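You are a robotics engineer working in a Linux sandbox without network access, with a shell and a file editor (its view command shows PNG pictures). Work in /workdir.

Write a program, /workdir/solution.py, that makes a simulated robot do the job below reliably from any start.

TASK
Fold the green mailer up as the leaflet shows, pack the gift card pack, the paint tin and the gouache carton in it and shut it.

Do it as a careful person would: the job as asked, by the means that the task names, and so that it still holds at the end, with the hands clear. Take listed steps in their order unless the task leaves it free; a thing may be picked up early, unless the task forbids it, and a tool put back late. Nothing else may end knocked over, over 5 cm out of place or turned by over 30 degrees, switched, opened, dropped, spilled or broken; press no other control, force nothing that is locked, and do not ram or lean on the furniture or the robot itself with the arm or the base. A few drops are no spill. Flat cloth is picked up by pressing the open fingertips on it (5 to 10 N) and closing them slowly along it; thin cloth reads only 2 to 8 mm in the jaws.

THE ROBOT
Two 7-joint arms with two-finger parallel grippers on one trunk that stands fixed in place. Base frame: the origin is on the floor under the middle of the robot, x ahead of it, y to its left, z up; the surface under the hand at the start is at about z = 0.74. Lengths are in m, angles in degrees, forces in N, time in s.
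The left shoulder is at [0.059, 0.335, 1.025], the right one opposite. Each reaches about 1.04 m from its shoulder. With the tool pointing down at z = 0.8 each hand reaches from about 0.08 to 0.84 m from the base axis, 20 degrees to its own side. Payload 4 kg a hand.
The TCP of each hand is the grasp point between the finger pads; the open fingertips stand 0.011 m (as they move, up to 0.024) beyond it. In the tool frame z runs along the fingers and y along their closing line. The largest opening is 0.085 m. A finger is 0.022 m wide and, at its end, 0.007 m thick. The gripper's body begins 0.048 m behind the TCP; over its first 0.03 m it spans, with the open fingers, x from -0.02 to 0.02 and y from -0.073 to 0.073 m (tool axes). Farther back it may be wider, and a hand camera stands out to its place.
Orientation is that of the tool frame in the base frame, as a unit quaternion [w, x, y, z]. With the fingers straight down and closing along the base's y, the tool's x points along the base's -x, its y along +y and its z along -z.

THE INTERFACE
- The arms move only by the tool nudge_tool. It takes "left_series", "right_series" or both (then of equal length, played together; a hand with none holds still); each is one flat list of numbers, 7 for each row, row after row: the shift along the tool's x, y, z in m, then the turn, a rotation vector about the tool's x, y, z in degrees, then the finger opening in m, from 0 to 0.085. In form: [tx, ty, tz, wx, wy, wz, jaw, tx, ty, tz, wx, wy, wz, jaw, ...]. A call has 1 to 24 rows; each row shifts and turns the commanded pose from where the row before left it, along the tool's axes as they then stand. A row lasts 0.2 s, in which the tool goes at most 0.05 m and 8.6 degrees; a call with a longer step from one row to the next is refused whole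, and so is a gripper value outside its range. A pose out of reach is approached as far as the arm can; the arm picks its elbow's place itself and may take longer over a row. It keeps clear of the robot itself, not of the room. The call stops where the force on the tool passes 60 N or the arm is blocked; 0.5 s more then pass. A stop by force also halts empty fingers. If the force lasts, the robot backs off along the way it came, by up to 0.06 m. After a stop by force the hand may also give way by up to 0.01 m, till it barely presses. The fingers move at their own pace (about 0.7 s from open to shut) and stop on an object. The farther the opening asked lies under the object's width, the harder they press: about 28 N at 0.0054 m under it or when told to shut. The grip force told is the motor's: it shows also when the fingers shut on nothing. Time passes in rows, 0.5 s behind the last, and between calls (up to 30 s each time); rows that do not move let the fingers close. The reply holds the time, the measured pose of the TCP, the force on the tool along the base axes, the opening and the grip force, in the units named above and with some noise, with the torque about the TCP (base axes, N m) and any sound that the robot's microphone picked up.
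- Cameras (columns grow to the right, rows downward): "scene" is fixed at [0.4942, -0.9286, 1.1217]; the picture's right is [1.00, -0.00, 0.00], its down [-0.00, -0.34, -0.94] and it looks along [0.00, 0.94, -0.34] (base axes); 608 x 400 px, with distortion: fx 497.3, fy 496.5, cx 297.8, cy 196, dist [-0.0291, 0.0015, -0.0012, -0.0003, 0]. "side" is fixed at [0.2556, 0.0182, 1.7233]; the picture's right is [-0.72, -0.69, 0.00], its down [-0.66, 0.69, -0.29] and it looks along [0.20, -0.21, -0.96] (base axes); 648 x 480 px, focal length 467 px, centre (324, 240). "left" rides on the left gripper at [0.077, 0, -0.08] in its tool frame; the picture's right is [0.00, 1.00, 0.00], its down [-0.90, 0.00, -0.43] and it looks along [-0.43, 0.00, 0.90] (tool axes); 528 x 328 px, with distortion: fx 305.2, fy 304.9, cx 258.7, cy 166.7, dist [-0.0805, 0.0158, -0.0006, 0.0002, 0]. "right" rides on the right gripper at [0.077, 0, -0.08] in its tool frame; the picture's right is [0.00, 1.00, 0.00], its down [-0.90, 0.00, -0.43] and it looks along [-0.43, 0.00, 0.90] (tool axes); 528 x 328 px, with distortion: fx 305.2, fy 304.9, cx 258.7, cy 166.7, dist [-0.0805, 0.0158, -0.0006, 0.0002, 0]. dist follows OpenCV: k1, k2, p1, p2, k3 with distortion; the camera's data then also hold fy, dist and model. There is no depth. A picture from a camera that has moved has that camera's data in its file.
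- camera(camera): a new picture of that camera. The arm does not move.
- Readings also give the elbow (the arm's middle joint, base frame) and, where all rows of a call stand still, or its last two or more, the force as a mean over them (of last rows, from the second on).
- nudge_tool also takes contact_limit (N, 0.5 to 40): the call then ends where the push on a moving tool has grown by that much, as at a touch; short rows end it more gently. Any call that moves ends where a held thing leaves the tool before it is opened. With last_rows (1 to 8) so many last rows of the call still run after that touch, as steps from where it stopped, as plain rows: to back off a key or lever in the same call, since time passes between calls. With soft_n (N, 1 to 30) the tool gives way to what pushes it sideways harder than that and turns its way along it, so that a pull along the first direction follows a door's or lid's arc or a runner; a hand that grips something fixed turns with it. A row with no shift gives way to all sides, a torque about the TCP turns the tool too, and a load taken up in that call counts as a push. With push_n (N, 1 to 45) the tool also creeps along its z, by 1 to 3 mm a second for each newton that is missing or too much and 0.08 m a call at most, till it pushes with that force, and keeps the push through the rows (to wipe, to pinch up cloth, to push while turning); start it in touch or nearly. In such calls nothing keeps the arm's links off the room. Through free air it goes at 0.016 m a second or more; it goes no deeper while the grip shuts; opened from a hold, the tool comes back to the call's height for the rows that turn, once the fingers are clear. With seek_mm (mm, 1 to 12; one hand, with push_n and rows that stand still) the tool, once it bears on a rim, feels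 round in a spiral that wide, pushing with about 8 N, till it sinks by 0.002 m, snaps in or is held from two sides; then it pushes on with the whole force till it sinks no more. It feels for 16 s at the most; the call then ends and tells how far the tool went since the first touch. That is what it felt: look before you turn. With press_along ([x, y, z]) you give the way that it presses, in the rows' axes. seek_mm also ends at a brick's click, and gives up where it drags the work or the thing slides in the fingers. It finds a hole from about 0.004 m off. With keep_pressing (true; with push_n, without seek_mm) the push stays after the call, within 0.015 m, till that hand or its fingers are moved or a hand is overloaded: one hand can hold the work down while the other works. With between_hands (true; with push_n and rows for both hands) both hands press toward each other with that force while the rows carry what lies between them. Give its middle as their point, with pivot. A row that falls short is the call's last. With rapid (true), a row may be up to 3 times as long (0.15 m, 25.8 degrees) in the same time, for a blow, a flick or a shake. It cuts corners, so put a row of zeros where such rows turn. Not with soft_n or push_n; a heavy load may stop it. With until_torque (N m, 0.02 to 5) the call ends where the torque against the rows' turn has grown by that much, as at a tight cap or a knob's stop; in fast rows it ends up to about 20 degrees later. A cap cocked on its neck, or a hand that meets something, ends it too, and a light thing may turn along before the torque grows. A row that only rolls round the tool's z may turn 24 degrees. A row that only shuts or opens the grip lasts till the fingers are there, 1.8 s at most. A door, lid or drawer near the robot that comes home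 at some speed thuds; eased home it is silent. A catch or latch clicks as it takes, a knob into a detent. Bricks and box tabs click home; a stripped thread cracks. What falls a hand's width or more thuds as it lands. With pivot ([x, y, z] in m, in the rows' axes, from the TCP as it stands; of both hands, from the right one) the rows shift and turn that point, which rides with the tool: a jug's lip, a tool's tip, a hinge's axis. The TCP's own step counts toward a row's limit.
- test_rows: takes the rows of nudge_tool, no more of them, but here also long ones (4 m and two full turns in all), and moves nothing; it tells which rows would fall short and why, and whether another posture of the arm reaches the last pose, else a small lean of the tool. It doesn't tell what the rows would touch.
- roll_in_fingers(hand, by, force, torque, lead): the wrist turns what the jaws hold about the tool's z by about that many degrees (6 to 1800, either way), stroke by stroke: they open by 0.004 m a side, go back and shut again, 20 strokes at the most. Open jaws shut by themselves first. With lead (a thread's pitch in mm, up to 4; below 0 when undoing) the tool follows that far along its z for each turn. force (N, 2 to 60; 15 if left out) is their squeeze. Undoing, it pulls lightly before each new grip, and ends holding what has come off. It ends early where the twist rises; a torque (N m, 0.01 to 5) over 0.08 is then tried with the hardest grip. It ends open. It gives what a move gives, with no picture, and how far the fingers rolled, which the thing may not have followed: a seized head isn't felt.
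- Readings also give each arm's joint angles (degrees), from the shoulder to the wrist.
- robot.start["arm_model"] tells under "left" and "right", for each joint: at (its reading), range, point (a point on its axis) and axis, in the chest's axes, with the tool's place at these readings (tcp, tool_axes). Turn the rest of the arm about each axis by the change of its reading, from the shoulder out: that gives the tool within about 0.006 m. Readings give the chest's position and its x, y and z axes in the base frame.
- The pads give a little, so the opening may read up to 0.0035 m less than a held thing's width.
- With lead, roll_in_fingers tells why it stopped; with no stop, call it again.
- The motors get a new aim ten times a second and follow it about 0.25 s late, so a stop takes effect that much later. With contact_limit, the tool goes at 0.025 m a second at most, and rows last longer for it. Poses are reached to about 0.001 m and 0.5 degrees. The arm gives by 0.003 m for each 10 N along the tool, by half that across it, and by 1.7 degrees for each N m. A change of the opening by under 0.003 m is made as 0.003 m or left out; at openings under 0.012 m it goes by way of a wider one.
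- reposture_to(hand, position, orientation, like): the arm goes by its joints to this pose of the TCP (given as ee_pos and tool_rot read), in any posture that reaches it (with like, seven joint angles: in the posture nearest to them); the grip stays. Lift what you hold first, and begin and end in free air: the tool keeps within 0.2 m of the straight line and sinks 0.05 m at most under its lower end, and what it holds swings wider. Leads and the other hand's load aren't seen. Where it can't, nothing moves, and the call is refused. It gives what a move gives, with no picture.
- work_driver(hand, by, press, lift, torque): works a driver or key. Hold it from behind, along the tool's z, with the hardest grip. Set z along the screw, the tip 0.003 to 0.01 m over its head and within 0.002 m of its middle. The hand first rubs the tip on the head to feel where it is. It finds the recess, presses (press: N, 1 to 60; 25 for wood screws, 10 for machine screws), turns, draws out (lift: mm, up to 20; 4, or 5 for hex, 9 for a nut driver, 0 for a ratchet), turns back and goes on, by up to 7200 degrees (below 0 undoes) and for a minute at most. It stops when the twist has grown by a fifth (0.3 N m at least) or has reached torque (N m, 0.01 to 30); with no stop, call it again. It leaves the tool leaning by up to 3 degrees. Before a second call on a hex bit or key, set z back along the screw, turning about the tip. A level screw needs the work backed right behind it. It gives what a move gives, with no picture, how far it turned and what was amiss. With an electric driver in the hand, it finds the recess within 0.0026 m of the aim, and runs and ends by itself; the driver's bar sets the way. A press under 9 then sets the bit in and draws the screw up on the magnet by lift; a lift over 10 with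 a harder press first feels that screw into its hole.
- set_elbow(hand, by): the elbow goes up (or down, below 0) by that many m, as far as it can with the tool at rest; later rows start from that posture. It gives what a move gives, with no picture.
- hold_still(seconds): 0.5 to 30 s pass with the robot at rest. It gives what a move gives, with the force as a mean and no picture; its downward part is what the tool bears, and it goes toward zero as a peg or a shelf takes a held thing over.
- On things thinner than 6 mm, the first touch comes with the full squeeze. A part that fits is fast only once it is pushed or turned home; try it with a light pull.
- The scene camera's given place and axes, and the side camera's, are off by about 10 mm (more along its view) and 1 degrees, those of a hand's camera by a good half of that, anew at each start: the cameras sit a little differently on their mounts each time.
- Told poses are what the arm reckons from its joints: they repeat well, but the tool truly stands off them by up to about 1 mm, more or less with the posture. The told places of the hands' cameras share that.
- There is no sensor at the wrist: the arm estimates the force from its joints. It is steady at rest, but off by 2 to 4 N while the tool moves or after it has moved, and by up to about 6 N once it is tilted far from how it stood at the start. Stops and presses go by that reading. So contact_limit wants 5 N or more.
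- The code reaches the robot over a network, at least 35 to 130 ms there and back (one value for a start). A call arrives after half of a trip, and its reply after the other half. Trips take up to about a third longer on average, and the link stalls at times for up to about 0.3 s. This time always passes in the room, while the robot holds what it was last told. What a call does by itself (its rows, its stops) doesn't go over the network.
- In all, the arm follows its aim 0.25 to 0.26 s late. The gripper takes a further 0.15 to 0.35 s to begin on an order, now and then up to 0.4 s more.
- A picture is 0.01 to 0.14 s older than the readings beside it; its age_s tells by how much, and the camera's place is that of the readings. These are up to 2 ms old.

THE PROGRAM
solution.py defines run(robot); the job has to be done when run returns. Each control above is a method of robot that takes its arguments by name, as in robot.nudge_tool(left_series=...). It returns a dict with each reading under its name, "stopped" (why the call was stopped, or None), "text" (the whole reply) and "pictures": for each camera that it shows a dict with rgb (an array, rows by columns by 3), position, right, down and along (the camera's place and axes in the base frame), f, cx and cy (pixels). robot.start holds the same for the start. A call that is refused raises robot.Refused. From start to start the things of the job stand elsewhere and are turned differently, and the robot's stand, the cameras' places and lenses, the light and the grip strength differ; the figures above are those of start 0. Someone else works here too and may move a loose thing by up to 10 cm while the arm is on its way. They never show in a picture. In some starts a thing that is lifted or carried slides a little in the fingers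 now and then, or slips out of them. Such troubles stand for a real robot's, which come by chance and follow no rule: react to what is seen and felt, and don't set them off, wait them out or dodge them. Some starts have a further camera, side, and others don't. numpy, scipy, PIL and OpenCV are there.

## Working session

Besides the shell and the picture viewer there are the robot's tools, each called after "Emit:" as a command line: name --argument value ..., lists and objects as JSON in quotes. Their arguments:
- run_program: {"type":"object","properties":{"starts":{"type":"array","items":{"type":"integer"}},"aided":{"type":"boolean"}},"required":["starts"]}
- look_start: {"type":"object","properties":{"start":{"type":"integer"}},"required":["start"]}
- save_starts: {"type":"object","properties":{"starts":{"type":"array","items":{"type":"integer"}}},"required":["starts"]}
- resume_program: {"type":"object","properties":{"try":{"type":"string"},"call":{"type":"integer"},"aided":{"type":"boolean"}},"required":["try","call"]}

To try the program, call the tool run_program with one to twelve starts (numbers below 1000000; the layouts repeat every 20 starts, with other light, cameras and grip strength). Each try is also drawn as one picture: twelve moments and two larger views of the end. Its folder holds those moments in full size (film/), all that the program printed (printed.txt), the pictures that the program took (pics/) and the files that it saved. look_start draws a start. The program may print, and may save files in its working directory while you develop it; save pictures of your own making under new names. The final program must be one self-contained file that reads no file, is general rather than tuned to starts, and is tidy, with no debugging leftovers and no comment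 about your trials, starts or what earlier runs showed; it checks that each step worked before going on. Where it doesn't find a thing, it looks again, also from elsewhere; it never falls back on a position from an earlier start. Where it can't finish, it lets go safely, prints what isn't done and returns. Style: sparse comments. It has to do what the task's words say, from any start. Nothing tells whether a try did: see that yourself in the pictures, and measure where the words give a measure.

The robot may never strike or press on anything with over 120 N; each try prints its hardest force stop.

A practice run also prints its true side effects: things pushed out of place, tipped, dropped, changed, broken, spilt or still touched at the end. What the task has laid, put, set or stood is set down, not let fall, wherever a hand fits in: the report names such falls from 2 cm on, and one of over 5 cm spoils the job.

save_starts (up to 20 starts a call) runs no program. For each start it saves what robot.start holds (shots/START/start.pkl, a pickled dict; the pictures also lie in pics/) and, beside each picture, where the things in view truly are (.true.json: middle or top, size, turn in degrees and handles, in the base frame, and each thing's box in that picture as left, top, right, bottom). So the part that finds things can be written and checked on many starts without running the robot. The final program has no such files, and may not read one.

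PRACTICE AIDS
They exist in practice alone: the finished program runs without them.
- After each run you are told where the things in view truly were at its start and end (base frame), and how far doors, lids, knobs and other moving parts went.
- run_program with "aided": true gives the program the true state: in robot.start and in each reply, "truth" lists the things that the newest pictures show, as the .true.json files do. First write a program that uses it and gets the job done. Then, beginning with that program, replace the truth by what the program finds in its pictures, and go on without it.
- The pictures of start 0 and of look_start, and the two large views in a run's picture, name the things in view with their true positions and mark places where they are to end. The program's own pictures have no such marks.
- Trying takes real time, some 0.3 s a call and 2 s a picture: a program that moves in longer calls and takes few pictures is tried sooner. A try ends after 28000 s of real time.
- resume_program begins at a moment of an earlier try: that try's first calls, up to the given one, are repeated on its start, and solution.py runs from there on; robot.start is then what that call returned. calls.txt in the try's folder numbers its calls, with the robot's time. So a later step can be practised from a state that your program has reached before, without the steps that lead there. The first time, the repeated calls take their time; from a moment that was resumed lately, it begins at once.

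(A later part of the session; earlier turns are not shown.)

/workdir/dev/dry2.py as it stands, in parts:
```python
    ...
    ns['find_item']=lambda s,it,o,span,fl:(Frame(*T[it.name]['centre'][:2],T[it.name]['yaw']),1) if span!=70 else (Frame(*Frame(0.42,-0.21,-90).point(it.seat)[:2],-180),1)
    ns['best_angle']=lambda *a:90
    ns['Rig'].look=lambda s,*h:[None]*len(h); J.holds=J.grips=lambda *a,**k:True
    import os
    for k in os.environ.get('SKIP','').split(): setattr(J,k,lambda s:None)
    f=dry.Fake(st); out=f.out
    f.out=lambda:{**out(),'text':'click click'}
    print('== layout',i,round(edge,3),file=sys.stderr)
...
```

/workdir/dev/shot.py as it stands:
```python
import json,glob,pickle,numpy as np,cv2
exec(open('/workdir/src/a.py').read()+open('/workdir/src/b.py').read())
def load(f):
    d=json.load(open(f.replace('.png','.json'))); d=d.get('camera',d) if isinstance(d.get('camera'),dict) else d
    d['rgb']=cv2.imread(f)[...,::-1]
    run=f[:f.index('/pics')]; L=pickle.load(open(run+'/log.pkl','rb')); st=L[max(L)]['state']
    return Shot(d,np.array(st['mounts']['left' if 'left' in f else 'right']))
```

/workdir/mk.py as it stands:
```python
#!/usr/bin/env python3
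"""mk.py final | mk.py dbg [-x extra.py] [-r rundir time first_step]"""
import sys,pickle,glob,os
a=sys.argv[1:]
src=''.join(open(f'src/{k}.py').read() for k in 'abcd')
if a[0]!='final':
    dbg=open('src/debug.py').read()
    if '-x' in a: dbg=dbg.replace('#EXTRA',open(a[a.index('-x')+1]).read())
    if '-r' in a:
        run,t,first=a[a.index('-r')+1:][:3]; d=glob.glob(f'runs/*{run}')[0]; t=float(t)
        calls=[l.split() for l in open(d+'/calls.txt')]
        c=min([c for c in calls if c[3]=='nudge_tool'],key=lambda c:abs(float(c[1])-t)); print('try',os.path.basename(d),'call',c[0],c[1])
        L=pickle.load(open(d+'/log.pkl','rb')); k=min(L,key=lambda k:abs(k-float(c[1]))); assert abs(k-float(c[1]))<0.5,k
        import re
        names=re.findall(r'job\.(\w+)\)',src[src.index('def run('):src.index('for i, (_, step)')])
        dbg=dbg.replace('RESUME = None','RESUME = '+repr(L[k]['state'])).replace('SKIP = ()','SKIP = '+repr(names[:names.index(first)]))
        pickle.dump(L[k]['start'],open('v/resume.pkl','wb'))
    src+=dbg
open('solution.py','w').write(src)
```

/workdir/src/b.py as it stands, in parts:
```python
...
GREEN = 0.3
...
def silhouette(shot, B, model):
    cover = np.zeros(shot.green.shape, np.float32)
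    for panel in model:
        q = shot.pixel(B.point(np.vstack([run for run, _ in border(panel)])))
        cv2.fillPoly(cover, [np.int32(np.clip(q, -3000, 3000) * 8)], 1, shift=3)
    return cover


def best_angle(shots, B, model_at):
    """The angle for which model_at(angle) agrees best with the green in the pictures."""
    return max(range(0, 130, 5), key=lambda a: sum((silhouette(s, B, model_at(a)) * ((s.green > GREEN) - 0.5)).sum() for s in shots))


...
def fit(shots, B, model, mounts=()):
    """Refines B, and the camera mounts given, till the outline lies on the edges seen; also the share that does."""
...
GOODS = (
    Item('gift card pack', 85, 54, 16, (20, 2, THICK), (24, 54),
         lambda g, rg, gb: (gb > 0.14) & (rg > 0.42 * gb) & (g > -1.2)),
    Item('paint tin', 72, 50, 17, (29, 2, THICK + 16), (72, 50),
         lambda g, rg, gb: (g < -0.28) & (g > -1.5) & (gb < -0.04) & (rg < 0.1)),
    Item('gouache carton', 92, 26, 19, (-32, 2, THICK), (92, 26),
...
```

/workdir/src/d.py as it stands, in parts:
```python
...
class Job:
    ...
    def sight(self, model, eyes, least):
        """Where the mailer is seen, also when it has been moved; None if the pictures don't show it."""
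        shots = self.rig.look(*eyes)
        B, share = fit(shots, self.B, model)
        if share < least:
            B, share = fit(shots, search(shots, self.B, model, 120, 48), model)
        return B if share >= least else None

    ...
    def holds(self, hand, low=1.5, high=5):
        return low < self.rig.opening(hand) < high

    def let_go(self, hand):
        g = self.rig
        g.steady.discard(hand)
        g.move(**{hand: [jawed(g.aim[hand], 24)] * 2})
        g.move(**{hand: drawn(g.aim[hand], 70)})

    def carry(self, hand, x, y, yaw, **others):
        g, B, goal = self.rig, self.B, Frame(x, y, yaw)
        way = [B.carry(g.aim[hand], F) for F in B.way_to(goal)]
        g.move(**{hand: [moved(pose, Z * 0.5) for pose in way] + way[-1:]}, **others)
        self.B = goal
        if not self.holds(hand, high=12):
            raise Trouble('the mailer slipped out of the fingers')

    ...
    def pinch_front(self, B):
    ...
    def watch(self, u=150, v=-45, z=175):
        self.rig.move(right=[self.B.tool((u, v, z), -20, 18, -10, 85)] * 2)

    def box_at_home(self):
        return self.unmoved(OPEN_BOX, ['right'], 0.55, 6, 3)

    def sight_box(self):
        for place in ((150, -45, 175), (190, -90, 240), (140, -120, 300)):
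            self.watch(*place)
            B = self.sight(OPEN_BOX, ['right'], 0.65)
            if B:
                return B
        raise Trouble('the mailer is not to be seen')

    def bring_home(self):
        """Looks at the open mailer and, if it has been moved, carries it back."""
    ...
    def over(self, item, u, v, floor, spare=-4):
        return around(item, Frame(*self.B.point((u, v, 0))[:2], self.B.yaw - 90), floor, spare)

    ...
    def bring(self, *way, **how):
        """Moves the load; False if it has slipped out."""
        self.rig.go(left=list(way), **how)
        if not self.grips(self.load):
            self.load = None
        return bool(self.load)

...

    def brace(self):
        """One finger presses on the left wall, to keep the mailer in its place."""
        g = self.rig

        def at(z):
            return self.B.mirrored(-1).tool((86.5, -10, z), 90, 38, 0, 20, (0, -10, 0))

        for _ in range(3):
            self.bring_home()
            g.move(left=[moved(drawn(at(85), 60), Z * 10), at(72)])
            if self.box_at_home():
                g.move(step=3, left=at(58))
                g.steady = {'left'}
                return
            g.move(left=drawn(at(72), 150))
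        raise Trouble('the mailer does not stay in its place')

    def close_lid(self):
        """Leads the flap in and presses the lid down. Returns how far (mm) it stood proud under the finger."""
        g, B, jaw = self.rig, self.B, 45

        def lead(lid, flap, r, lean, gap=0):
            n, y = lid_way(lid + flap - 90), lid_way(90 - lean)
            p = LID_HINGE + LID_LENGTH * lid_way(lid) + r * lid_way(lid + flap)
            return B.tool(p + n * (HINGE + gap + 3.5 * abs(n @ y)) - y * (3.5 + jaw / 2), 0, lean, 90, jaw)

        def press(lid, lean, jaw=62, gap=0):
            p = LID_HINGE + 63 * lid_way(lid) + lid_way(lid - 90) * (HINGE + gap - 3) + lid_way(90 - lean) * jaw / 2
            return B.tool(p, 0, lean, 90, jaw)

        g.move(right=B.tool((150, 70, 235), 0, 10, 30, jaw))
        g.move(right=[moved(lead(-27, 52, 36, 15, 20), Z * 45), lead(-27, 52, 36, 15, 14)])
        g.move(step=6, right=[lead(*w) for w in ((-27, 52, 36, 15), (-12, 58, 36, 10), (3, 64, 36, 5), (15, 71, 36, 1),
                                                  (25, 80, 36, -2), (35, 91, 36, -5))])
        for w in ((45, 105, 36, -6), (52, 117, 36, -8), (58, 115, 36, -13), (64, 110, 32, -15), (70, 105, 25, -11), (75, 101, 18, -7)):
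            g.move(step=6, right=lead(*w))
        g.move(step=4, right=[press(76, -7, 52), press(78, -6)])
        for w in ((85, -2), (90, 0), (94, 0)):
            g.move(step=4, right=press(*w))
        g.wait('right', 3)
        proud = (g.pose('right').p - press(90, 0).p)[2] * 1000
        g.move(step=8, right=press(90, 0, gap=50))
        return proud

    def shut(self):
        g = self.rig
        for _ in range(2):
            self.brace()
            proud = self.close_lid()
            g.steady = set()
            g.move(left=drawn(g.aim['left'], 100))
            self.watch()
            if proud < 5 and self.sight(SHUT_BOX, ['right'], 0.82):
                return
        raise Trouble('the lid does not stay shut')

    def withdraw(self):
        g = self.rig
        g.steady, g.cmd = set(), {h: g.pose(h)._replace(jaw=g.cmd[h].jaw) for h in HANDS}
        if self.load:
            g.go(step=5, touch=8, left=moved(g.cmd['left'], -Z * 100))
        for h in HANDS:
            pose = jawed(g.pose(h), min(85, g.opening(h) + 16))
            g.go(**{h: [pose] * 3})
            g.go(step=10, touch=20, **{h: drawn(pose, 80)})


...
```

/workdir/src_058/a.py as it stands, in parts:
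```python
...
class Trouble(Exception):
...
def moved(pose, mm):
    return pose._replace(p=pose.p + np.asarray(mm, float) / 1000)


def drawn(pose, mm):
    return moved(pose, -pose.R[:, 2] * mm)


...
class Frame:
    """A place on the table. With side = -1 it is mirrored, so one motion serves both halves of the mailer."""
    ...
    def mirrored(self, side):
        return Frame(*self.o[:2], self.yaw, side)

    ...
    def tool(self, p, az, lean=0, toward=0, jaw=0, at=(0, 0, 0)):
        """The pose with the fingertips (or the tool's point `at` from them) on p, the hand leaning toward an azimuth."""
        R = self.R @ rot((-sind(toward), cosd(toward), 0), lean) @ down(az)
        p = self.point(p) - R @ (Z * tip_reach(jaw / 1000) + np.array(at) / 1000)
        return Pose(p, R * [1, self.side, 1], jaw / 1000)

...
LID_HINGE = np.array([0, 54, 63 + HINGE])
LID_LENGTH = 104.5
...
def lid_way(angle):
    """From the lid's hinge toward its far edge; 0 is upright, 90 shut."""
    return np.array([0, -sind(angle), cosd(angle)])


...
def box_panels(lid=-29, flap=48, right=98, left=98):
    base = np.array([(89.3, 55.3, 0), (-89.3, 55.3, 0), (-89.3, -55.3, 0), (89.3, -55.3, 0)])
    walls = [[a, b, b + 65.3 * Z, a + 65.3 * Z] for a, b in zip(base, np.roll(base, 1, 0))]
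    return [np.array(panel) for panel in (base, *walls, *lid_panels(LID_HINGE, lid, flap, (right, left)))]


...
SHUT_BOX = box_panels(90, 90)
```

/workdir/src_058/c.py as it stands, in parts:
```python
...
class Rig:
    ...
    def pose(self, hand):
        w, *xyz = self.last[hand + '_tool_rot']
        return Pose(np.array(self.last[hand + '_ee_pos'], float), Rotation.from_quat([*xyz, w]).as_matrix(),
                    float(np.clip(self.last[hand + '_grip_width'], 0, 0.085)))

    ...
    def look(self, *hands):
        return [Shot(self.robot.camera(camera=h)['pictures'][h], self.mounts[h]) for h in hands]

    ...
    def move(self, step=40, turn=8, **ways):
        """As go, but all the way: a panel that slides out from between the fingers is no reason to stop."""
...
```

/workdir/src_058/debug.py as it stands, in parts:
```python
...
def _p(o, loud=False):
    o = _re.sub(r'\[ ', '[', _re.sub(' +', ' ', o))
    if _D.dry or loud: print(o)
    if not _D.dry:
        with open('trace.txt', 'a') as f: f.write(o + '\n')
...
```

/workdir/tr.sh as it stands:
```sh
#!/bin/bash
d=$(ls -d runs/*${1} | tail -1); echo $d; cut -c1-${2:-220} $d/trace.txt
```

```bash
cd /workdir && python3 - <<'E'
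s=open('src/d.py').read()
old=s[s.index("    def brace(self)"):s.index("    def close_lid")]
new='''    def brace(self):
        """Pinches the left wall, which squares the mailer to the hand, then holds it down with one finger."""
        g = self.rig

        def astride(z, jaw):
            return self.B.mirrored(-1).tool((84.6, -15, z), -90, jaw=jaw)

        def press(z):
            return self.B.mirrored(-1).tool((85.5, -15, z), -90, 38, 0, 20, (0, 10, 0))

        for _ in range(3):
            self.bring_home()
            self.B = self.sight_box()
            g.move(left=astride(100, 30))
            if self.box_at_home():
                g.move(step=10, left=[astride(48, jaw) for jaw in (30, 14, 0, 0)])
                pinched = self.holds('left', 7, 12)
                g.move(step=10, left=[astride(48, 20)] * 4 + [astride(80, 20), press(72)])
                g.move(step=3, left=press(58))
                if pinched and g.pose('left').p[2] - g.aim['left'].p[2] > 0.003:
                    g.steady = {'left'}
                    return
            self.unbrace()
        raise Trouble('the mailer could not be held down')

    def unbrace(self):
        g = self.rig
        g.steady = set()
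        g.move(step=15, left=moved(g.aim['left'], Z * 30))
        g.move(left=moved(g.aim['left'], self.B.R @ (-90, 0, 60)))

'''
s=s.replace(old,new)
old=s[s.index("    def shut(self)"):s.index("    def withdraw")]
new='''    def lid_angle(self):
        self.watch()
        self.B = self.sight(SHUT_BOX, ['right'], 0.6) or self.B
        return best_angle(self.rig.look('right'), self.B, lambda a: box_panels(a - 30, 90 if a > 105 else 48)) - 30

    def reopen(self, lid):
        """Swings a lid whose flap has stayed outside back open."""
        def under(angle, r=LID_LENGTH + 8):
            return self.B.tool(LID_HINGE + r * lid_way(angle), -90, 60, -90)

        self.rig.move(right=[self.B.tool((0, -150, 150), -90, 60, -90), under(lid + 22, 180)])
        self.rig.move(step=10, right=[under(a) for a in np.linspace(lid + 22, -45, 12)])
        self.rig.move(right=[under(-10, 150), self.B.tool((60, -60, 240), -90, 30, -90)])

    def shut(self):
        for _ in range(3):
            self.brace()
            proud = self.close_lid()
            self.unbrace()
            lid = self.lid_angle()
            if proud < 5 and lid >= 85:
                return
            if lid > 70:
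                break
            self.reopen(lid)
        raise Trouble('the lid does not stay shut')

'''
s=s.replace(old,new); open('src/d.py','w').write(s)
s=open('dev/dry2.py').read().replace("lambda *a:90","lambda *a:120").replace("    import os\n","    import os\n    ns['Rig'].pose0=ns['Rig'].pose; ns['Rig'].pose=lambda s,h:ns['moved'](s.pose0(h),(0,0,5 if sys._getframe(1).f_code.co_name=='brace' else 0))\n    if os.environ.get('REOPEN'): L=[120,90,55][::1]; J.lid_angle=lambda s:(s.watch(),L.pop())[1]\n"); open('dev/dry2.py','w').write(s)
E
REOPEN=1 python3 dev/dry2.py 0 2>&1 | tail -12
cat > dev/lid.py <<'E'
import sys,glob; sys.path.insert(0,'dev')
from shot import *
for d in sorted(glob.glob('runs/05[5-9]*')+glob.glob('runs/060*')):
    fs=sorted(glob.glob(d+'/pics/*right.png'))
    if not fs or 'log.pkl' not in ' '.join(glob.glob(d+'/*')): continue
    out=[]
    for f in fs[-2:]:
        s=load(f); B,sh=fit([s],Frame(0.42,-0.21,-90),SHUT_BOX)
        sc={a:(silhouette(s,B,box_panels(a-30,90 if a>105 else 48))*((s.green>GREEN)-0.5)).sum() for a in range(0,130,5)}
        out.append((round(sh,2),max(sc,key=sc.get)-30,[int(sc[a]/100) for a in (85,100,105,110,115,120,125)]))
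    print(d[5:],out)
E
python3 dev/lid.py
```

```text
DRY 259 close_lid 1110 g.move(step=6, right=lead(*w)) {'left q7': 223.327}
DRY 260 close_lid 1110 g.move(step=6, right=lead(*w)) {'left q7': 223.327}
DRY 261 close_lid 1111 g.move(step=4, right=[press(76, -7, 52), press(78, -6)]) {'left q7': 223.327}
DRY 262 close_lid 1113 g.move(step=4, right=press(*w)) {'left q7': 223.327}
DRY 263 close_lid 1113 g.move(step=4, right=press(*w)) {'left q7': 223.327}
DRY 264 close_lid 1113 g.move(step=4, right=press(*w)) {'left q7': 223.327}
DRY 265 close_lid 1114 g.wait('right', 3) {'left q7': 223.327}
DRY 266 close_lid 1116 g.move(step=8, right=press(90, 0, gap=50)) {'left q7': 223.327}
DRY 267 unbrace 1089 g.move(step=15, left=moved(g.aim['left'], Z * 30)) {'left q7': 220.42}
DRY 268 unbrace 1090 g.move(left=moved(g.aim['left'], self.B.R @ (-90, 0, 60))) {'left q7': 213.173}
269 calls 542 s
The mailer is folded, packed and shut.
055_start23 [(np.float64(0.76), -5, [17, 20, 22, 38, 40, 40, 40]), (np.float64(0.9), 90, [26, 29, 31, 47, 48, 48, 48])]
055_start27 [(np.float64(0.76), -15, [19, 22, 23, 41, 43, 43, 43]), (np.float64(0.94), 90, [29, 32, 34, 51, 52, 52, 52])]
055_start28 [(np.float64(0.77), -10, [20, 24, 25, 43, 44, 45, 45]), (np.float64(0.93), 90, [29, 32, 34, 52, 53, 53, 53])]
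055_start29 [(np.float64(0.76), -5, [19, 22, 24, 42, 44, 44, 44]), (np.float64(0.92), 90, [28, 32, 34, 51, 53, 53, 53])]
055_start30 [(np.float64(0.68), -10, [16, 19, 21, 39, 40, 41, 41]), (np.float64(0.9), 90, [28, 31, 33, 50, 52, 52, 52])]
055_start31 [(np.float64(0.76), -15, [18, 21, 23, 41, 42, 42, 42]), (np.float64(0.94), 90, [29, 32, 34, 52, 53, 53, 53])]
056_start29 [(np.float64(0.36), -30, [38, 42, 43, 55, 56, 57, 57]), (0, -30, [13, 15, 17, 27, 28, 28, 28])]
057_start29 [(np.float64(0.75), -30, [45, 46, 46, 57, 58, 58, 58]), (np.float64(0.62), -25, [35, 40, 42, 52, 53, 53, 53])]
058_start32 [(np.float64(0.76), -10, [17, 20, 22, 39, 41, 41, 41]), (np.float64(0.92), 90, [27, 30, 32, 49, 50, 50, 50])]
058_start33 [(np.float64(0.74), -5, [18, 21, 23, 41, 42, 42, 42]), (np.float64(0.92), 90, [28, 31, 33, 50, 51, 52, 52])]
058_start34 [(np.float64(0.77), -15, [18, 21, 23, 41, 42, 42, 42]), (np.float64(0.95), 90, [29, 32, 34, 53, 54, 54, 54])]
058_start35 [(np.float64(0.76), -10, [21, 25, 27, 43, 45, 45, 45]), (np.float64(0.94), 90, [29, 32, 34, 51, 52, 52, 52])]
059_start29 [(np.float64(0.75), -10, [20, 23, 25, 43, 45, 45, 45]), (np.float64(0.89), 90, [27, 31, 33, 50, 52, 52, 52])]
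060_start29 [(np.float64(0.75), -5, [21, 24, 26, 44, 46, 46, 46]), (np.float64(0.83), 55, [80, 62, 57, 63, 62, 62, 62])]
```

```bash
cd /workdir && python3 - <<'E'
s=open('src/d.py').read()
s=s.replace("tool((84.6, -15, z), -90, jaw=jaw)","tool((84.6, -10, z), 90, 20, -90, jaw)").replace("tool((85.5, -15, z), -90, 38, 0, 20, (0, 10, 0))","tool((85.5, -10, z), 90, 38, 0, 20, (0, -10, 0))")
s=s.replace("g.move(left=astride(100, 30))","g.move(left=[moved(astride(110, 30), self.B.R @ (-70, -30, 0)), astride(95, 30)])").replace("lid >= 85","lid >= 80")
open('src/d.py','w').write(s)
E
REOPEN=1 python3 dev/dry2.py 0 2>&1 | tail -12
```

```text
DRY 65 lock_side 769 g.move(step=3, **{h: [astride(z, width + 3)] * 2}) {'hands 19-13': 0.011}
DRY 117 swing_panel 826 g.move(**{hand: [moved(drawn(fork(0, 70), 100), Z * 25), dra {'right q6': 110.408}
DRY 238 reopen 1129 self.rig.move(right=[self.B.tool((0, -150, 150), -90, 60, -9 {'right near': 0.16, 'right q6 low': 4.527, 'right q7': 202.865}
DRY 239 reopen 1129 self.rig.move(right=[self.B.tool((0, -150, 150), -90, 60, -9 {'right near': 0.117, 'right q6 low': 7.77, 'right q7': 334.074, 'right pole': 0.026}
DRY 240 reopen 1130 self.rig.move(step=10, right=[under(a) for a in np.linspace( {'right near': 0.127, 'right q7': 351.965, 'right pole': 0.03}
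DRY 241 reopen 1130 self.rig.move(step=10, right=[under(a) for a in np.linspace( {'right near': 0.172, 'right q7': 359.847}
DRY 242 reopen 1131 self.rig.move(right=[under(-10, 150), self.B.tool((60, -60,  {'right near': 0.217, 'right q7': 498.193}
DRY 243 watch 902 self.rig.move(right=[self.B.tool((u, v, z), -20, 18, -10, 85 {'right q7': 492.579}
DRY 244 watch 902 self.rig.move(right=[self.B.tool((u, v, z), -20, 18, -10, 85 {'right q7': 352.283}
DRY 245 watch 902 self.rig.move(right=[self.B.tool((u, v, z), -20, 18, -10, 85 {'right q7': 193.477}
270 calls 547 s
The mailer is folded, packed and shut.
```

```bash
cd /workdir && python3 - <<'E'
s=open('src/d.py').read()
old=s[s.index("        def under(angle"):s.index("    def shut(self)")]
new='''        def under(angle, u=50):
            return self.B.tool(LID_HINGE + 126 * lid_way(angle) + u * X, 90, 70)

        self.rig.move(right=[moved(under(lid + 32, 150), Z * 60), under(lid + 32, 120)])
        self.rig.move(step=10, right=[under(a) for a in np.linspace(lid + 32, -35, 12)] + [under(15), under(15, 150)])

'''
s=s.replace(old,new)
open('src/d.py','w').write(s)
E
REOPEN=1 python3 dev/dry2.py 0 2>&1 | tail -6
cat > dev/x2.py <<'E'
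_shut=Job.shut
def _shut2(self):
    lid=self.lid_angle(); self.reopen(lid); _shut(self)
Job.shut=_shut2
E
./mk.py dbg -x dev/x2.py -r 060_start29 608.6 shut
```

```text
== layout 0 0.265
DRY 1 survey 546 g.move(**{h: [upright(x, y, z, az)] * 3 for h, (x, y, az) in {'right q7': 169.06}
DRY 65 lock_side 769 g.move(step=3, **{h: [astride(z, width + 3)] * 2}) {'hands 19-13': 0.011}
DRY 117 swing_panel 826 g.move(**{hand: [moved(drawn(fork(0, 70), 100), Z * 25), dra {'right q6': 110.408}
266 calls 531 s
The mailer is folded, packed and shut.
try 060_start29 call 334 608.6
```

Emit:
resume_program --try "060_start29" --call 334 --aided true

```text
start 29: the program ran to its end; ended at 653 s after 22 calls; force stops 0; side effects: kit tin was dropped, not set down; kit gouache was dropped, not set down; paint tin was let fall 7 cm into its place; gouache carton was let fall 6 cm into its place; picture: runs/061_start29/film.png
truly, at the start (base frame, m): green mailer middle [0.4, -0.213, 0.741], turned -118.0 degrees; gift card pack middle [0.437, 0.161, 0.752], turned -78.0 degrees; green mailer inside top [0.404, -0.215, 0.743], turned -118.0 degrees; paint tin middle [0.35, 0.14, 0.752], turned -73.0 degrees; gouache carton middle [0.518, 0.181, 0.753], turned -74.0 degrees; goods tray middle [0.433, 0.16, 0.745], turned -76.0 degrees; green mailer back wall middle [0.476, -0.254, 0.741], turned to -0.0 degrees (shut 90.0, open 0.0); green mailer left back ear middle [0.526, -0.157, 0.741], turned to 0.0 degrees (shut 90.0, open 0.0); green mailer lid middle [0.55, -0.293, 0.741], turned to -0.0 degrees (shut 90.0, open 0.0); green mailer left lid wing middle [0.597, -0.205, 0.741], turned to 0.0 degrees (shut 90.0, open 0.0); green mailer left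 outer wall middle [0.457, -0.108, 0.741], turned to -0.0 degrees (shut 90.0, open 0.0); green mailer right back ear middle [0.424, -0.349, 0.741], turned to 0.0 degrees (shut 90.0, open 0.0); green mailer right lid wing middle [0.503, -0.382, 0.741], turned to 0.0 degrees (shut 90.0, open 0.0); green mailer left inner wall middle [0.489, -0.047, 0.741], turned to 0.0 degrees (shut 90.0, open 0.0); green mailer left wall top middle [0.473, -0.077, 0.741], turned to 0.0 degrees (shut 90.0, open 0.0); green mailer tuck flap middle [0.621, -0.331, 0.741], turned to -0.0 degrees (shut 90.0, open 0.0)
truly, at the end (base frame, m): green mailer middle [0.49, -0.193, 0.741], turned -58.0 degrees; gift card pack middle [0.503, -0.213, 0.751], turned -148.0 degrees; green mailer inside top [0.493, -0.191, 0.743], turned -58.0 degrees; paint tin middle [0.485, -0.16, 0.751], turned -148.0 degrees; gouache carton middle [0.453, -0.138, 0.756], turned -148.0 degrees; green mailer right lid wing middle [0.529, -0.256, 0.823], turned to 97.2 degrees (shut 90.0, open 0.0); green mailer tuck flap middle [0.446, -0.221, 0.874], turned to 42.3 degrees (shut 90.0, open 0.0); green mailer right wall top middle [0.535, -0.265, 0.804], turned to 93.0 degrees (shut 90.0, open 0.0); green mailer lid middle [0.503, -0.185, 0.84], turned to 48.1 degrees (shut 90.0, open 0.0); green mailer right outer wall middle [0.537, -0.268, 0.773], turned to 89.6 degrees (shut 90.0, open 0.0); green mailer right inner wall middle [0.533, -0.262, 0.773], turned to 86.3 degrees (shut 90.0, open 0.0); green mailer front wall middle [0.444, -0.222, 0.773], turned to 90.1 degrees (shut 90.0, open 0.0); green mailer back wall middle [0.536, -0.164, 0.773], turned to 89.9 degrees (shut 90.0, open 0.0); green mailer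 left lid wing middle [0.448, -0.128, 0.822], turned to 88.9 degrees (shut 90.0, open 0.0); green mailer left wall top middle [0.445, -0.121, 0.804], turned to 90.5 degrees (shut 90.0, open 0.0); green mailer left inner wall middle [0.447, -0.124, 0.773], turned to 88.8 degrees (shut 90.0, open 0.0)
truly, parts that move: green mailer back wall turns from 90 (shut) to 0 (open) degrees: -0 at the start, -0 to 91.2 on the way, 89.9 at the end; green mailer left back ear turns from 90 (shut) to 0 (open) degrees: 0 at the start, 0 to 0 on the way, 0 at the end; green mailer lid turns from 90 (shut) to 0 (open) degrees: -0 at the start, -29.3 to 85.8 on the way, 48.1 at the end; green mailer left lid wing turns from 90 (shut) to 0 (open) degrees: 0 at the start, 0 to 96.9 on the way, 88.9 at the end; green mailer left outer wall turns from 90 (shut) to 0 (open) degrees: -0 at the start, -0 to 89.6 on the way, 89.6 at the end; green mailer right back ear turns from 90 (shut) to 0 (open) degrees: 0 at the start, 0 to 0 on the way, 0 at the end; green mailer right lid wing turns from 90 (shut) to 0 (open) degrees: 0 at the start, 0 to 97.5 on the way, 97.2 at the end; green mailer left inner wall turns from 90 (shut) to 0 (open) degrees: 0 at the start, 0 to 88.8 on the way, 88.8 at the end
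Stopped, as the front wall could not be gripped. Not done: shut the lid
END | box -22,9,-5 llw=89 l=48 rlw=97 tf=42 gift [2 7 11] -95 0 pain [-51 24 11] -95 0 goua [-88 12 16] -95 90
```

```bash
cd /workdir && ./tr.sh _start29 190
```

```text
runs/061_start29
[1] t=605.3 lid_angle:1120 | r [151 -45 184] e=[1 0 9] w=85.0 | box 1,12,-1 llw=89 l=51 rlw=97 tf=47
 FIT sight:562 share 0.81 shift [0.6 12. ] -0.5 truth-fit [0.4 -0. ] -0.5
 ANGLE lid_angle:1122 80
[4] t=610.6 reopen:1129 | r [120 -73 92] e=[0 -2 10] w=0.0 | box 0,-0,-1 llw=89 l=51 rlw=97 tf=47
[7] t=624.4 reopen:1130 | r [151 22 194] e=[1 1 8] w=0.0 | box 6,64,36 llw=89 l=38 rlw=97 tf=40
[8] t=629.4 bring_home:918 | r [151 -45 183] e=[1 0 8] w=85.0 | box 6,64,36 llw=89 l=38 rlw=97 tf=40
 FIT bring_home:919 share 0.00 shift [-8.9 -11.2] 5.7 truth-fit [22.1 73.4] 30.8
[10] t=630.4 sight_box:909 | r [151 -45 184] e=[1 0 9] w=85.0 | box 6,64,36 llw=89 l=38 rlw=97 tf=40
 FIT sight:562 share 0.00 shift [-4.3 -4.8] 12.0 truth-fit [24.2 65.2] 24.4
 FIT sight:564 share 0.27 shift [-5. -14.] 10.8 truth-fit [71.8 43. ] 61.7
[12] t=632.2 sight_box:909 | r [191 -89 250] e=[1 1 10] w=85.0 | box 6,64,36 llw=89 l=38 rlw=97 tf=40
 FIT sight:562 share 0.19 shift [-22.1 28.1] -13.9 truth-fit [18.4 41.5] 50.4
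 FIT sight:564 share 0.66 shift [5.7 -3.5] -3.2 truth-fit [-1.2 -1.1] -0.3
[14] t=634.7 sight_box:909 | r [151 -46 180] e=[1 -1 5] w=85.0 | box -1,-1,-0 llw=89 l=38 rlw=97 tf=40
 FIT sight:562 share 0.69 shift [-2.2 -0.4] 0.3 truth-fit [1.1 -0.7] -0.6
[16] t=636.6 pinch_front:816 | r [62 -55 117] e=[0 -1 7] w=30.4 | box -20,3,-4 llw=89 l=43 rlw=97 tf=42
[17] t=638.4 pinch_front:817 | r [64 -52 64] e=[2 1 27] F=[-2 -8 38] w=31.6 | box -21,10,-4 bw=86 llw=89 l=65 rlw=97 tf=42
[18] t=640.3 pinch_front:818 | r [64 -45 65] e=[2 9 28] F=[-1 7 37] w=0.0 | box -21,10,-4 tilt 1 llw=89 l=63 rlw=97 tf=42
[19] t=642.8 withdraw:1152 | l [-183 28 147] w=36.0 | box -21,10,-4 tilt 1 llw=89 l=63 rlw=97 tf=42
[20] t=646.6 withdraw:1153 | l [-223 57 209] w=36.0 | box -21,10,-4 tilt 1 llw=89 l=63 rlw=97 tf=42
[21] t=649.1 withdraw:1152 | r [64 -52 64] e=[0 -7 0] F=[-2 -6 38] w=15.9 | box -20,10,-4 llw=89 l=64 rlw=97 rwt=94 tf=42
[22] t=652.9 withdraw:1153 | r [62 -56 124] e=[-2 -8 -21] w=15.9 | box -22,9,-5 llw=89 l=48 rlw=97 tf=42
END | box -22,9,-5 llw=89 l=48 rlw=97 tf=42 gift [2 7 11] -95 0 pain [-51 24 11] -95 0 goua [-88 12 16] -95 90
```

```bash
cd /workdir && python3 - <<'E'
s=open('src/d.py').read()
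old=s[s.index("    def shut(self)"):s.index("    def withdraw")]
new='''    def shut(self):
        for _ in range(3):
            self.brace()
            proud = self.close_lid()
            lid = self.lid_angle()
            if lid < 70:
                self.reopen(lid)
            self.unbrace()
            if proud < 5 and lid >= 80 and self.lid_angle() >= 80:
                return
            if lid >= 70:
                break
        raise Trouble('the lid does not stay shut')

'''
s=s.replace(old,new).replace("def under(angle, u=50)","def under(angle, u=40)").replace("+ u * X, 90, 70)","+ u * X, 90, 76)")
open('src/d.py','w').write(s)
E
sed -i 's/L=\[120,90,55\]/L=[90,90,55]/' dev/dry2.py; REOPEN=1 python3 dev/dry2.py 0 2>&1 | tail -4
cat > dev/x2.py <<'E'
_cl=Job.close_lid; _N=[]
def _cl2(self):
    B=self.B
    if not _N: self.B=Frame(B.o[0]-0.02,B.o[1],B.yaw)
    _N.append(1); r=_cl(self); self.B=B; return r
Job.close_lid=_cl2
E
grep pack:1 runs/059_start29/trace.txt | tail -1 | cut -c1-60; ./mk.py dbg -x dev/x2.py -r 059_start29 485.2 shut
```

```text
DRY 65 lock_side 769 g.move(step=3, **{h: [astride(z, width + 3)] * 2}) {'hands 19-13': 0.011}
DRY 117 swing_panel 826 g.move(**{hand: [moved(drawn(fork(0, 70), 100), Z * 25), dra {'right q6': 110.408}
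267 calls 532 s
The mailer is folded, packed and shut.
[65] t=485.0 pack:1048 | l [-191 -54 110] w=32.8 gift [17 1 
try 059_start29 call 258 485.0
```

Emit:
resume_program --try "059_start29" --call 258 --aided true

```text
start 29: the program ran to its end; ended at 604 s after 68 calls; force stops 0; side effects: none; picture: runs/062_start29/film.png
truly, at the start (base frame, m): green mailer middle [0.4, -0.213, 0.741], turned -118.0 degrees; gift card pack middle [0.437, 0.161, 0.752], turned -78.0 degrees; green mailer inside top [0.404, -0.215, 0.743], turned -118.0 degrees; paint tin middle [0.35, 0.14, 0.752], turned -73.0 degrees; gouache carton middle [0.518, 0.181, 0.753], turned -74.0 degrees; goods tray middle [0.433, 0.16, 0.745], turned -76.0 degrees; green mailer back wall middle [0.476, -0.254, 0.741], turned to -0.0 degrees (shut 90.0, open 0.0); green mailer left back ear middle [0.526, -0.157, 0.741], turned to 0.0 degrees (shut 90.0, open 0.0); green mailer lid middle [0.55, -0.293, 0.741], turned to -0.0 degrees (shut 90.0, open 0.0); green mailer left lid wing middle [0.597, -0.205, 0.741], turned to 0.0 degrees (shut 90.0, open 0.0); green mailer left outer wall middle [0.457, -0.108, 0.741], turned to -0.0 degrees (shut 90.0, open 0.0); green mailer right back ear middle [0.424, -0.349, 0.741], turned to 0.0 degrees (shut 90.0, open 0.0); green mailer right lid wing middle [0.503, -0.382, 0.741], turned to 0.0 degrees (shut 90.0, open 0.0); green mailer left inner wall middle [0.489, -0.047, 0.741], turned to 0.0 degrees (shut 90.0, open 0.0); green mailer left wall top middle [0.473, -0.077, 0.741], turned to 0.0 degrees (shut 90.0, open 0.0); green mailer tuck flap middle [0.621, -0.331, 0.741], turned to -0.0 degrees (shut 90.0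, open 0.0)
truly, at the end (base frame, m): green mailer middle [0.422, -0.204, 0.741], turned -89.0 degrees; gift card pack middle [0.424, -0.227, 0.751], turned -179.0 degrees; green mailer inside top [0.426, -0.203, 0.743], turned -89.0 degrees; paint tin middle [0.426, -0.233, 0.767], turned -179.0 degrees; gouache carton middle [0.422, -0.169, 0.752], turned -179.0 degrees; green mailer left wall top middle [0.421, -0.118, 0.805], turned to 89.6 degrees (shut 90.0, open 0.0); green mailer right wall top middle [0.424, -0.289, 0.805], turned to 89.5 degrees (shut 90.0, open 0.0); green mailer left outer wall middle [0.421, -0.115, 0.773], turned to 89.6 degrees (shut 90.0, open 0.0); green mailer left inner wall middle [0.421, -0.122, 0.774], turned to 90.5 degrees (shut 90.0, open 0.0); green mailer left lid wing middle [0.422, -0.129, 0.779], turned to 96.7 degrees (shut 90.0, open 0.0); green mailer right outer wall middle [0.424, -0.292, 0.773], turned to 89.6 degrees (shut 90.0, open 0.0); green mailer right lid wing middle [0.425, -0.277, 0.779], turned to 97.4 degrees (shut 90.0, open 0.0); green mailer right inner wall middle [0.424, -0.285, 0.774], turned to 89.8 degrees (shut 90.0, open 0.0); green mailer lid middle [0.423, -0.203, 0.802], turned to 91.5 degrees (shut 90.0, open 0.0); green mailer front wall middle [0.368, -0.205, 0.773], turned to 89.4 degrees (shut 90.0, open 0.0); green mailer tuck flap middle [0.371, -0.205, 0.772], turned to 88.1 degrees (shut 90.0, open 0.0)
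truly, parts that move: green mailer back wall turns from 90 (shut) to 0 (open) degrees: -0 at the start, -0 to 91.2 on the way, 91 at the end; green mailer left back ear turns from 90 (shut) to 0 (open) degrees: 0 at the start, 0 to 90.3 on the way, 90.2 at the end; green mailer lid turns from 90 (shut) to 0 (open) degrees: -0 at the start, -29.3 to 91.5 on the way, 91.5 at the end; green mailer left lid wing turns from 90 (shut) to 0 (open) degrees: 0 at the start, 0 to 96.9 on the way, 96.7 at the end; green mailer left outer wall turns from 90 (shut) to 0 (open) degrees: -0 at the start, -0 to 90.4 on the way, 89.6 at the end; green mailer right back ear turns from 90 (shut) to 0 (open) degrees: 0 at the start, 0 to 0 on the way, 0 at the end; green mailer right lid wing turns from 90 (shut) to 0 (open) degrees: 0 at the start, 0 to 97.5 on the way, 97.4 at the end; green mailer left inner wall turns from 90 (shut) to 0 (open) degrees: 0 at the start, 0 to 90.6 on the way, 90.5 at the end
The mailer is folded, packed and shut.
END | box 2,-1,-0 llw=97 l=92 rlw=97 tf=88 gift [25 1 11] -90 0 pain [31 2 27] -90 0 goua [-33 0 12] -90 0
```

```bash
cd /workdir && ./tr.sh _start29 170
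```

```text
runs/062_start29
[1] t=486.3 bring_home:918 | r [150 -45 175] w=85.0 | box -4,0,0 llw=97 rlw=97 tf=49
 FIT bring_home:919 share 0.85 shift [-5.1 1.1] 0.2 truth-fit [1.1 -1.2] -0.2
[3] t=487.4 sight_box:909 | r [150 -45 175] w=85.0 | box -4,0,0 llw=97 rlw=97 tf=49
 FIT sight:562 share 0.83 shift [-5.1 1.3] 0.2 truth-fit [1.1 -1.3] -0.2
[6] t=494.9 brace:1074 | l [-85 -10 90] e=[0 0 -5] w=29.9 | box 1,-1,-0 llw=97 l=-29 rlw=97 tf=49
 FIT brace:1075 share 0.85 shift [0.2 -0.2] 0.1 truth-fit [0.9 -1.1] -0.2
[8] t=498.8 brace:1076 | l [-85 -9 43] e=[0 0 -4] w=9.6 | box 0,-1,-0 llw=97 l=-29 rlw=97
[9] t=502.7 brace:1078 | l [-94 -9 61] e=[0 1 -5] w=19.7 | box 0,-1,-0 llw=97 l=-29 rlw=97
[10] t=504.3 brace:1079 | l [-93 -8 58] e=[0 2 6] F=[-6 -3 20] w=21.5 | box 0,-1,-0 llw=97 l=-29 rlw=97
[11] t=505.6 close_lid:1105 | l e=[0 2 6] F=[-5 -3 20] w=21.5 | r [150 70 235] w=45.2 | box 0,19,-0 llw=97 l=-29 rlw=97 tf=49
[12] t=507.7 close_lid:1106 | l e=[0 2 6] F=[-6 -3 20] w=21.5 | r [0 127 191] w=45.2 | box 0,19,-0 llw=97 l=-28 rlw=97 tf=56
[14] t=515.0 close_lid:1107 | l e=[0 2 6] F=[-5 -3 20] w=21.5 | r [0 -11 134] w=46.1 | box 0,19,-0 llw=97 l=40 rlw=97 tf=68
[15] t=516.3 close_lid:1110 | l e=[0 2 6] F=[-5 -3 20] w=21.5 | r [0 -16 112] w=46.1 | box 0,19,-0 llw=97 l=52 rlw=97 tf=71
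[16] t=518.1 close_lid:1110 | l e=[0 2 6] F=[-6 -3 20] w=21.5 | r [0 -15 98] w=44.4 | box 0,19,-0 llw=97 l=60 rlw=97 tf=79
[17] t=519.5 close_lid:1110 | l e=[0 2 6] F=[-5 -2 20] w=21.5 | r [0 -18 90] w=45.5 | box 0,20,-0 llw=97 l=68 rlw=97 tf=70
[18] t=520.6 close_lid:1110 | l e=[0 2 6] F=[-5 -2 20] w=21.5 | r [0 -23 85] w=45.5 | box 0,20,-0 llw=97 l=70 rlw=97 tf=66
[19] t=521.4 close_lid:1110 | l e=[0 2 6] F=[-4 -2 19] w=21.5 | r [0 -25 81] w=45.5 | box 0,20,-0 llw=97 l=74 rlw=97 tf=55
[20] t=522.1 close_lid:1110 | l e=[0 2 6] F=[-5 -3 20] w=21.5 | r [0 -26 77] w=45.5 | box 0,20,-0 llw=97 l=78 rlw=97 tf=51
[21] t=523.5 close_lid:1111 | l e=[0 2 6] F=[-5 -2 19] w=21.5 | r [0 -39 72] w=62.3 | box 0,20,-0 llw=97 l=81 rlw=97 tf=51
[22] t=524.4 close_lid:1113 | l e=[0 2 6] F=[-5 -2 20] w=21.5 | r [0 -40 68] F=[1 0 5] w=62.3 | box 0,20,-0 llw=97 l=86 rlw=97 tf=46
[23] t=525.3 close_lid:1113 | l e=[0 2 6] F=[-5 -2 19] w=21.5 | r [0 -36 67] e=[0 3 4] F=[0 2 9] w=64.1 | box 0,20,-0 llw=97 l=86 rlw=97 tf=39
[24] t=527.0 close_lid:1113 | l e=[0 2 6] F=[-5 -2 20] w=21.5 | r [0 -34 65] e=[0 5 6] F=[1 6 13] w=66.1 | box 0,20,-0 llw=97 l=87 rlw=97 tf=35
[25] t=529.9 close_lid:1114 | l e=[0 2 6] F=[-5 -2 20] w=21.5 | r [0 -34 65] e=[0 5 6] F=[1 6 13] w=65.5 | box 0,20,-0 llw=97 l=87 rlw=97 tf=35
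[26] t=532.4 close_lid:1116 | l e=[0 2 5] F=[-5 -2 20] w=21.5 | r [1 -40 112] w=62.1 | box 0,20,-0 llw=97 l=59 rlw=97 tf=39
 PROUD 1.3
[27] t=534.1 lid_angle:1120 | l e=[0 2 5] F=[-5 -3 20] w=21.5 | r [150 -45 175] w=84.7 | box 0,-0,-0 llw=97 l=53 rlw=97 tf=40
 FIT sight:562 share 0.82 shift [-0.1 -0.9] 0.1 truth-fit [0.3 0.6] -0.3
 ANGLE lid_angle:1122 80
[30] t=539.6 reopen:1129 | l e=[0 2 5] F=[-4 -2 19] w=21.5 | r [120 -71 82] w=0.0 | box 0,1,-0 llw=97 l=53 rlw=97 tf=40
[33] t=554.1 reopen:1130 | l e=[0 2 5] F=[-4 -2 19] w=21.5 | r [151 21 187] w=0.0 | box 0,1,-0 llw=97 l=-5 rlw=97 tf=39
[34] t=555.2 unbrace:1089 | l [-94 -8 77] e=[-1 1 -5] w=19.7 | box 0,1,-0 llw=97 l=-5 rlw=97 tf=39
[35] t=556.4 unbrace:1090 | l [-184 -9 137] e=[-1 0 -5] w=19.7 ELBOW 0.43 | box 0,1,-0 llw=97 l=-5 rlw=97 tf=39
[36] t=561.5 bring_home:918 | r [150 -45 175] w=84.7 ELBOW 0.43 | box 0,1,-0 llw=97 l=-5 rlw=97 tf=39
 FIT bring_home:919 share 0.76 shift [-0.9 1.5] -0.1 truth-fit [1.2 -0.9] -0.2
[38] t=562.5 sight_box:909 | r [150 -45 175] w=84.7 ELBOW 0.43 | box 0,1,-0 llw=97 l=-5 rlw=97 tf=39
 FIT sight:562 share 0.76 shift [-1. 1.5] -0.1 truth-fit [1.3 -0.9] -0.2
[40] t=564.8 brace:1074 | l [-84 -10 89] e=[1 0 -6] w=29.6 | box 1,-1,-0 llw=97 l=-5 rlw=97 tf=39
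 FIT brace:1075 share 0.77 shift [0.1 -0. ] 0.1 truth-fit [1.2 -0.9] -0.2
[42] t=568.0 brace:1076 | l [-85 -10 43] e=[0 0 -5] w=9.6 | box 0,-2,-0 llw=97 l=-5 rlw=97 tf=39
[43] t=571.8 brace:1078 | l [-93 -10 61] e=[0 0 -4] w=19.7 | box 0,-2,-0 llw=97 l=-5 rlw=97 tf=39
[44] t=573.3 brace:1079 | l [-93 -9 58] e=[0 1 6] F=[-6 -3 20] w=21.5 | box 0,-2,-0 llw=97 l=-5 rlw=97 tf=39
[45] t=574.7 close_lid:1105 | l e=[0 1 6] F=[-5 -3 20] w=21.5 | r [149 69 235] w=44.7 | box 0,-1,-0 llw=97 l=-5 rlw=97 tf=39
[46] t=576.6 close_lid:1106 | l e=[0 1 6] F=[-6 -2 20] w=21.5 | r [0 128 190] w=44.7 | box 0,-1,-0 llw=97 l=-5 rlw=97 tf=39
[48] t=583.9 close_lid:1107 | l e=[0 1 6] F=[-5 -2 20] w=21.5 | r [0 -12 134] w=45.5 | box 0,-1,-0 llw=97 l=42 rlw=97 tf=79
[49] t=585.2 close_lid:1110 | l e=[0 1 6] F=[-5 -2 20] w=21.5 | r [0 -17 112] F=[0 -3 5] w=46.1 | box 0,-1,-0 llw=97 l=53 rlw=97 tf=97
[50] t=586.4 close_lid:1110 | l e=[1 2 5] F=[-4 -2 19] w=21.5 | r [1 -17 99] e=[0 -3 1] F=[1 -5 7] w=46.4 | box 1,1,1 llw=97 l=60 rlw=97 tf=104
[51] t=587.4 close_lid:1110 | l e=[1 2 5] F=[-3 -2 18] w=21.5 | r [1 -20 90] w=45.5 | box 1,1,1 llw=97 l=65 rlw=97 tf=104
[52] t=588.3 close_lid:1110 | l e=[1 2 5] F=[-3 -2 18] w=22.0 | r [0 -22 86] w=45.2 | box 1,1,1 llw=97 l=67 rlw=97 tf=103
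[53] t=589.0 close_lid:1110 | l e=[1 2 5] F=[-3 -2 18] w=22.0 | r [0 -25 81] w=45.2 | box 1,1,1 llw=97 l=72 rlw=97 tf=102
[54] t=589.8 close_lid:1110 | l e=[1 2 5] F=[-3 -1 18] w=21.5 | r [0 -26 77] w=45.2 | box 1,1,1 llw=97 l=76 rlw=97 tf=100
[55] t=591.1 close_lid:1111 | l e=[1 2 5] F=[-3 -2 18] w=22.0 | r [0 -38 73] w=62.3 | box 1,1,1 llw=97 l=80 rlw=97 tf=98
[56] t=592.1 close_lid:1113 | l e=[1 2 5] F=[-4 -2 19] w=22.0 | r [1 -40 68] w=62.3 | box 1,1,1 llw=97 l=86 rlw=97 tf=93
[57] t=593.0 close_lid:1113 | l e=[1 2 5] F=[-3 -2 19] w=21.5 | r [0 -40 63] w=62.1 | box 1,1,1 llw=97 l=92 rlw=97 tf=88
[58] t=594.0 close_lid:1113 | l e=[1 2 5] F=[-3 -2 18] w=22.0 | r [1 -37 61] e=[0 2 3] F=[1 1 7] w=63.5 | box 1,1,1 llw=97 l=92 rlw=97 tf=88
[59] t=596.9 close_lid:1114 | l e=[1 2 5] F=[-3 -1 18] w=22.0 | r [1 -38 61] F=[1 1 7] w=63.5 | box 1,1,1 llw=97 l=92 rlw=97 tf=88
[60] t=598.8 close_lid:1116 | l e=[1 2 5] F=[-3 -1 18] w=22.0 | r [1 -40 112] w=62.1 | box 1,1,1 llw=97 l=92 rlw=97 tf=88
 PROUD -1.9
[61] t=600.6 lid_angle:1120 | l e=[1 2 5] F=[-3 -1 19] w=22.0 | r [150 -45 175] w=85.0 | box 1,1,1 llw=97 l=92 tf=88
 FIT sight:562 share 0.93 shift [0.5 1.5] 0.7 truth-fit [0.8 -0.4] 0.1
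 ANGLE lid_angle:1122 120
[64] t=601.7 unbrace:1089 | l [-95 -9 77] e=[-1 1 -5] w=19.7 | box -0,-1,0 llw=97 l=92 rlw=97 tf=88
[65] t=602.8 unbrace:1090 | l [-185 -10 137] e=[-1 1 -5] w=19.7 ELBOW 0.45 | box -0,-1,0 llw=97 l=92 rlw=97 tf=88
[66] t=603.8 lid_angle:1120 | r [150 -45 175] w=85.0 ELBOW 0.45 | box -0,-1,0 llw=97 l=92 rlw=97 tf=88
 FIT sight:562 share 0.92 shift [-1.8 -0.6] 0.5 truth-fit [1.6 -0.8] -0.4
 ANGLE lid_angle:1122 120
END | box 2,-1,-0 llw=97 l=92 rlw=97 tf=88 gift [25 1 11] -90 0 pain [31 2 27] -90 0 goua [-33 0 12] -90 0
```

```bash
cd /workdir && sed -i "s/self.B.R @ (-90, 0, 60)/self.B.R @ (-55, 0, 55)/" src/d.py && cat > dev/x3.py <<'E'
def _shove(self,dx,dy,da):
    B=self.B; self.pinch_front(B); self.carry('right',B.o[0]+dx,B.o[1]+dy,B.yaw+da); self.let_go('right'); self.watch(); self.B=B; _p('SHOVED')
_bo=Job.bring_over; _N=[]
def _bring_over(self):
    if 'goua' in self.load.name and not _N:
        _N.append(1); self.bring(drawn(self.rig.cmd['left'],35)); _shove(self,0.06,-0.06,20)
    return _bo(self)
Job.bring_over=_bring_over
_sh=Job.shut
def _shut(self):
    self.rig.move(left=self.over(GOODS[2],-300,-55,120,7)); _shove(self,-0.05,0.06,-20); _sh(self)
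Job.shut=_shut
E
./mk.py dbg -x dev/x3.py -r 055_start29 391.4 pack_all
```

```text
try 055_start29 call 193 391.4
```

Emit:
resume_program --try "055_start29" --call 193 --aided true

```text
start 29: the program ran to its end; ended at 601 s after 150 calls; force stops 0; side effects: none; picture: runs/063_start29/film.png
truly, at the start (base frame, m): green mailer middle [0.4, -0.213, 0.741], turned -118.0 degrees; gift card pack middle [0.437, 0.161, 0.752], turned -78.0 degrees; green mailer inside top [0.404, -0.215, 0.743], turned -118.0 degrees; paint tin middle [0.35, 0.14, 0.752], turned -73.0 degrees; gouache carton middle [0.518, 0.181, 0.753], turned -74.0 degrees; goods tray middle [0.433, 0.16, 0.745], turned -76.0 degrees; green mailer back wall middle [0.476, -0.254, 0.741], turned to -0.0 degrees (shut 90.0, open 0.0); green mailer left back ear middle [0.526, -0.157, 0.741], turned to 0.0 degrees (shut 90.0, open 0.0); green mailer lid middle [0.55, -0.293, 0.741], turned to -0.0 degrees (shut 90.0, open 0.0); green mailer left lid wing middle [0.597, -0.205, 0.741], turned to 0.0 degrees (shut 90.0, open 0.0); green mailer left outer wall middle [0.457, -0.108, 0.741], turned to -0.0 degrees (shut 90.0, open 0.0); green mailer right back ear middle [0.424, -0.349, 0.741], turned to 0.0 degrees (shut 90.0, open 0.0); green mailer right lid wing middle [0.503, -0.382, 0.741], turned to 0.0 degrees (shut 90.0, open 0.0); green mailer left inner wall middle [0.489, -0.047, 0.741], turned to 0.0 degrees (shut 90.0, open 0.0); green mailer left wall top middle [0.473, -0.077, 0.741], turned to 0.0 degrees (shut 90.0, open 0.0); green mailer tuck flap middle [0.621, -0.331, 0.741], turned to -0.0 degrees (shut 90.0, open 0.0)
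truly, at the end (base frame, m): green mailer middle [0.422, -0.212, 0.741], turned -90.0 degrees; gift card pack middle [0.422, -0.232, 0.751], turned 180.0 degrees; green mailer inside top [0.426, -0.212, 0.743], turned -90.0 degrees; paint tin middle [0.423, -0.241, 0.767], turned 180.0 degrees; gouache carton middle [0.422, -0.178, 0.752], turned -180.0 degrees; green mailer left wall top middle [0.422, -0.127, 0.805], turned to 89.6 degrees (shut 90.0, open 0.0); green mailer left outer wall middle [0.422, -0.123, 0.773], turned to 89.6 degrees (shut 90.0, open 0.0); green mailer right wall top middle [0.422, -0.297, 0.805], turned to 89.5 degrees (shut 90.0, open 0.0); green mailer left lid wing middle [0.423, -0.138, 0.779], turned to 96.6 degrees (shut 90.0, open 0.0); green mailer left inner wall middle [0.422, -0.131, 0.774], turned to 89.8 degrees (shut 90.0, open 0.0); green mailer right outer wall middle [0.422, -0.301, 0.773], turned to 89.6 degrees (shut 90.0, open 0.0); green mailer right lid wing middle [0.424, -0.286, 0.779], turned to 97.3 degrees (shut 90.0, open 0.0); green mailer right inner wall middle [0.422, -0.293, 0.774], turned to 89.9 degrees (shut 90.0, open 0.0); green mailer lid middle [0.423, -0.212, 0.802], turned to 91.4 degrees (shut 90.0, open 0.0); green mailer tuck flap middle [0.371, -0.212, 0.772], turned to 88.2 degrees (shut 90.0, open 0.0); green mailer front wall middle [0.368, -0.212, 0.773], turned to 89.3 degrees (shut 90.0, open 0.0)
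truly, parts that move: green mailer back wall turns from 90 (shut) to 0 (open) degrees: -0 at the start, -0 to 91.2 on the way, 91.1 at the end; green mailer left back ear turns from 90 (shut) to 0 (open) degrees: 0 at the start, 0 to 90.1 on the way, 90 at the end; green mailer lid turns from 90 (shut) to 0 (open) degrees: -0 at the start, -29.9 to 91.4 on the way, 91.4 at the end; green mailer left lid wing turns from 90 (shut) to 0 (open) degrees: 0 at the start, 0 to 96.9 on the way, 96.6 at the end; green mailer left outer wall turns from 90 (shut) to 0 (open) degrees: -0 at the start, -0 to 90.4 on the way, 89.6 at the end; green mailer right back ear turns from 90 (shut) to 0 (open) degrees: 0 at the start, 0 to 0 on the way, 0 at the end; green mailer right lid wing turns from 90 (shut) to 0 (open) degrees: 0 at the start, 0 to 97.5 on the way, 97.3 at the end; green mailer left inner wall turns from 90 (shut) to 0 (open) degrees: 0 at the start, 0 to 89.8 on the way, 89.8 at the end
The mailer is folded, packed and shut.
END | box 1,-1,-0 llw=97 l=91 rlw=97 tf=88 gift [21 -1 11] -90 0 pain [30 0 27] -90 0 goua [-33 0 12] -90 0
```

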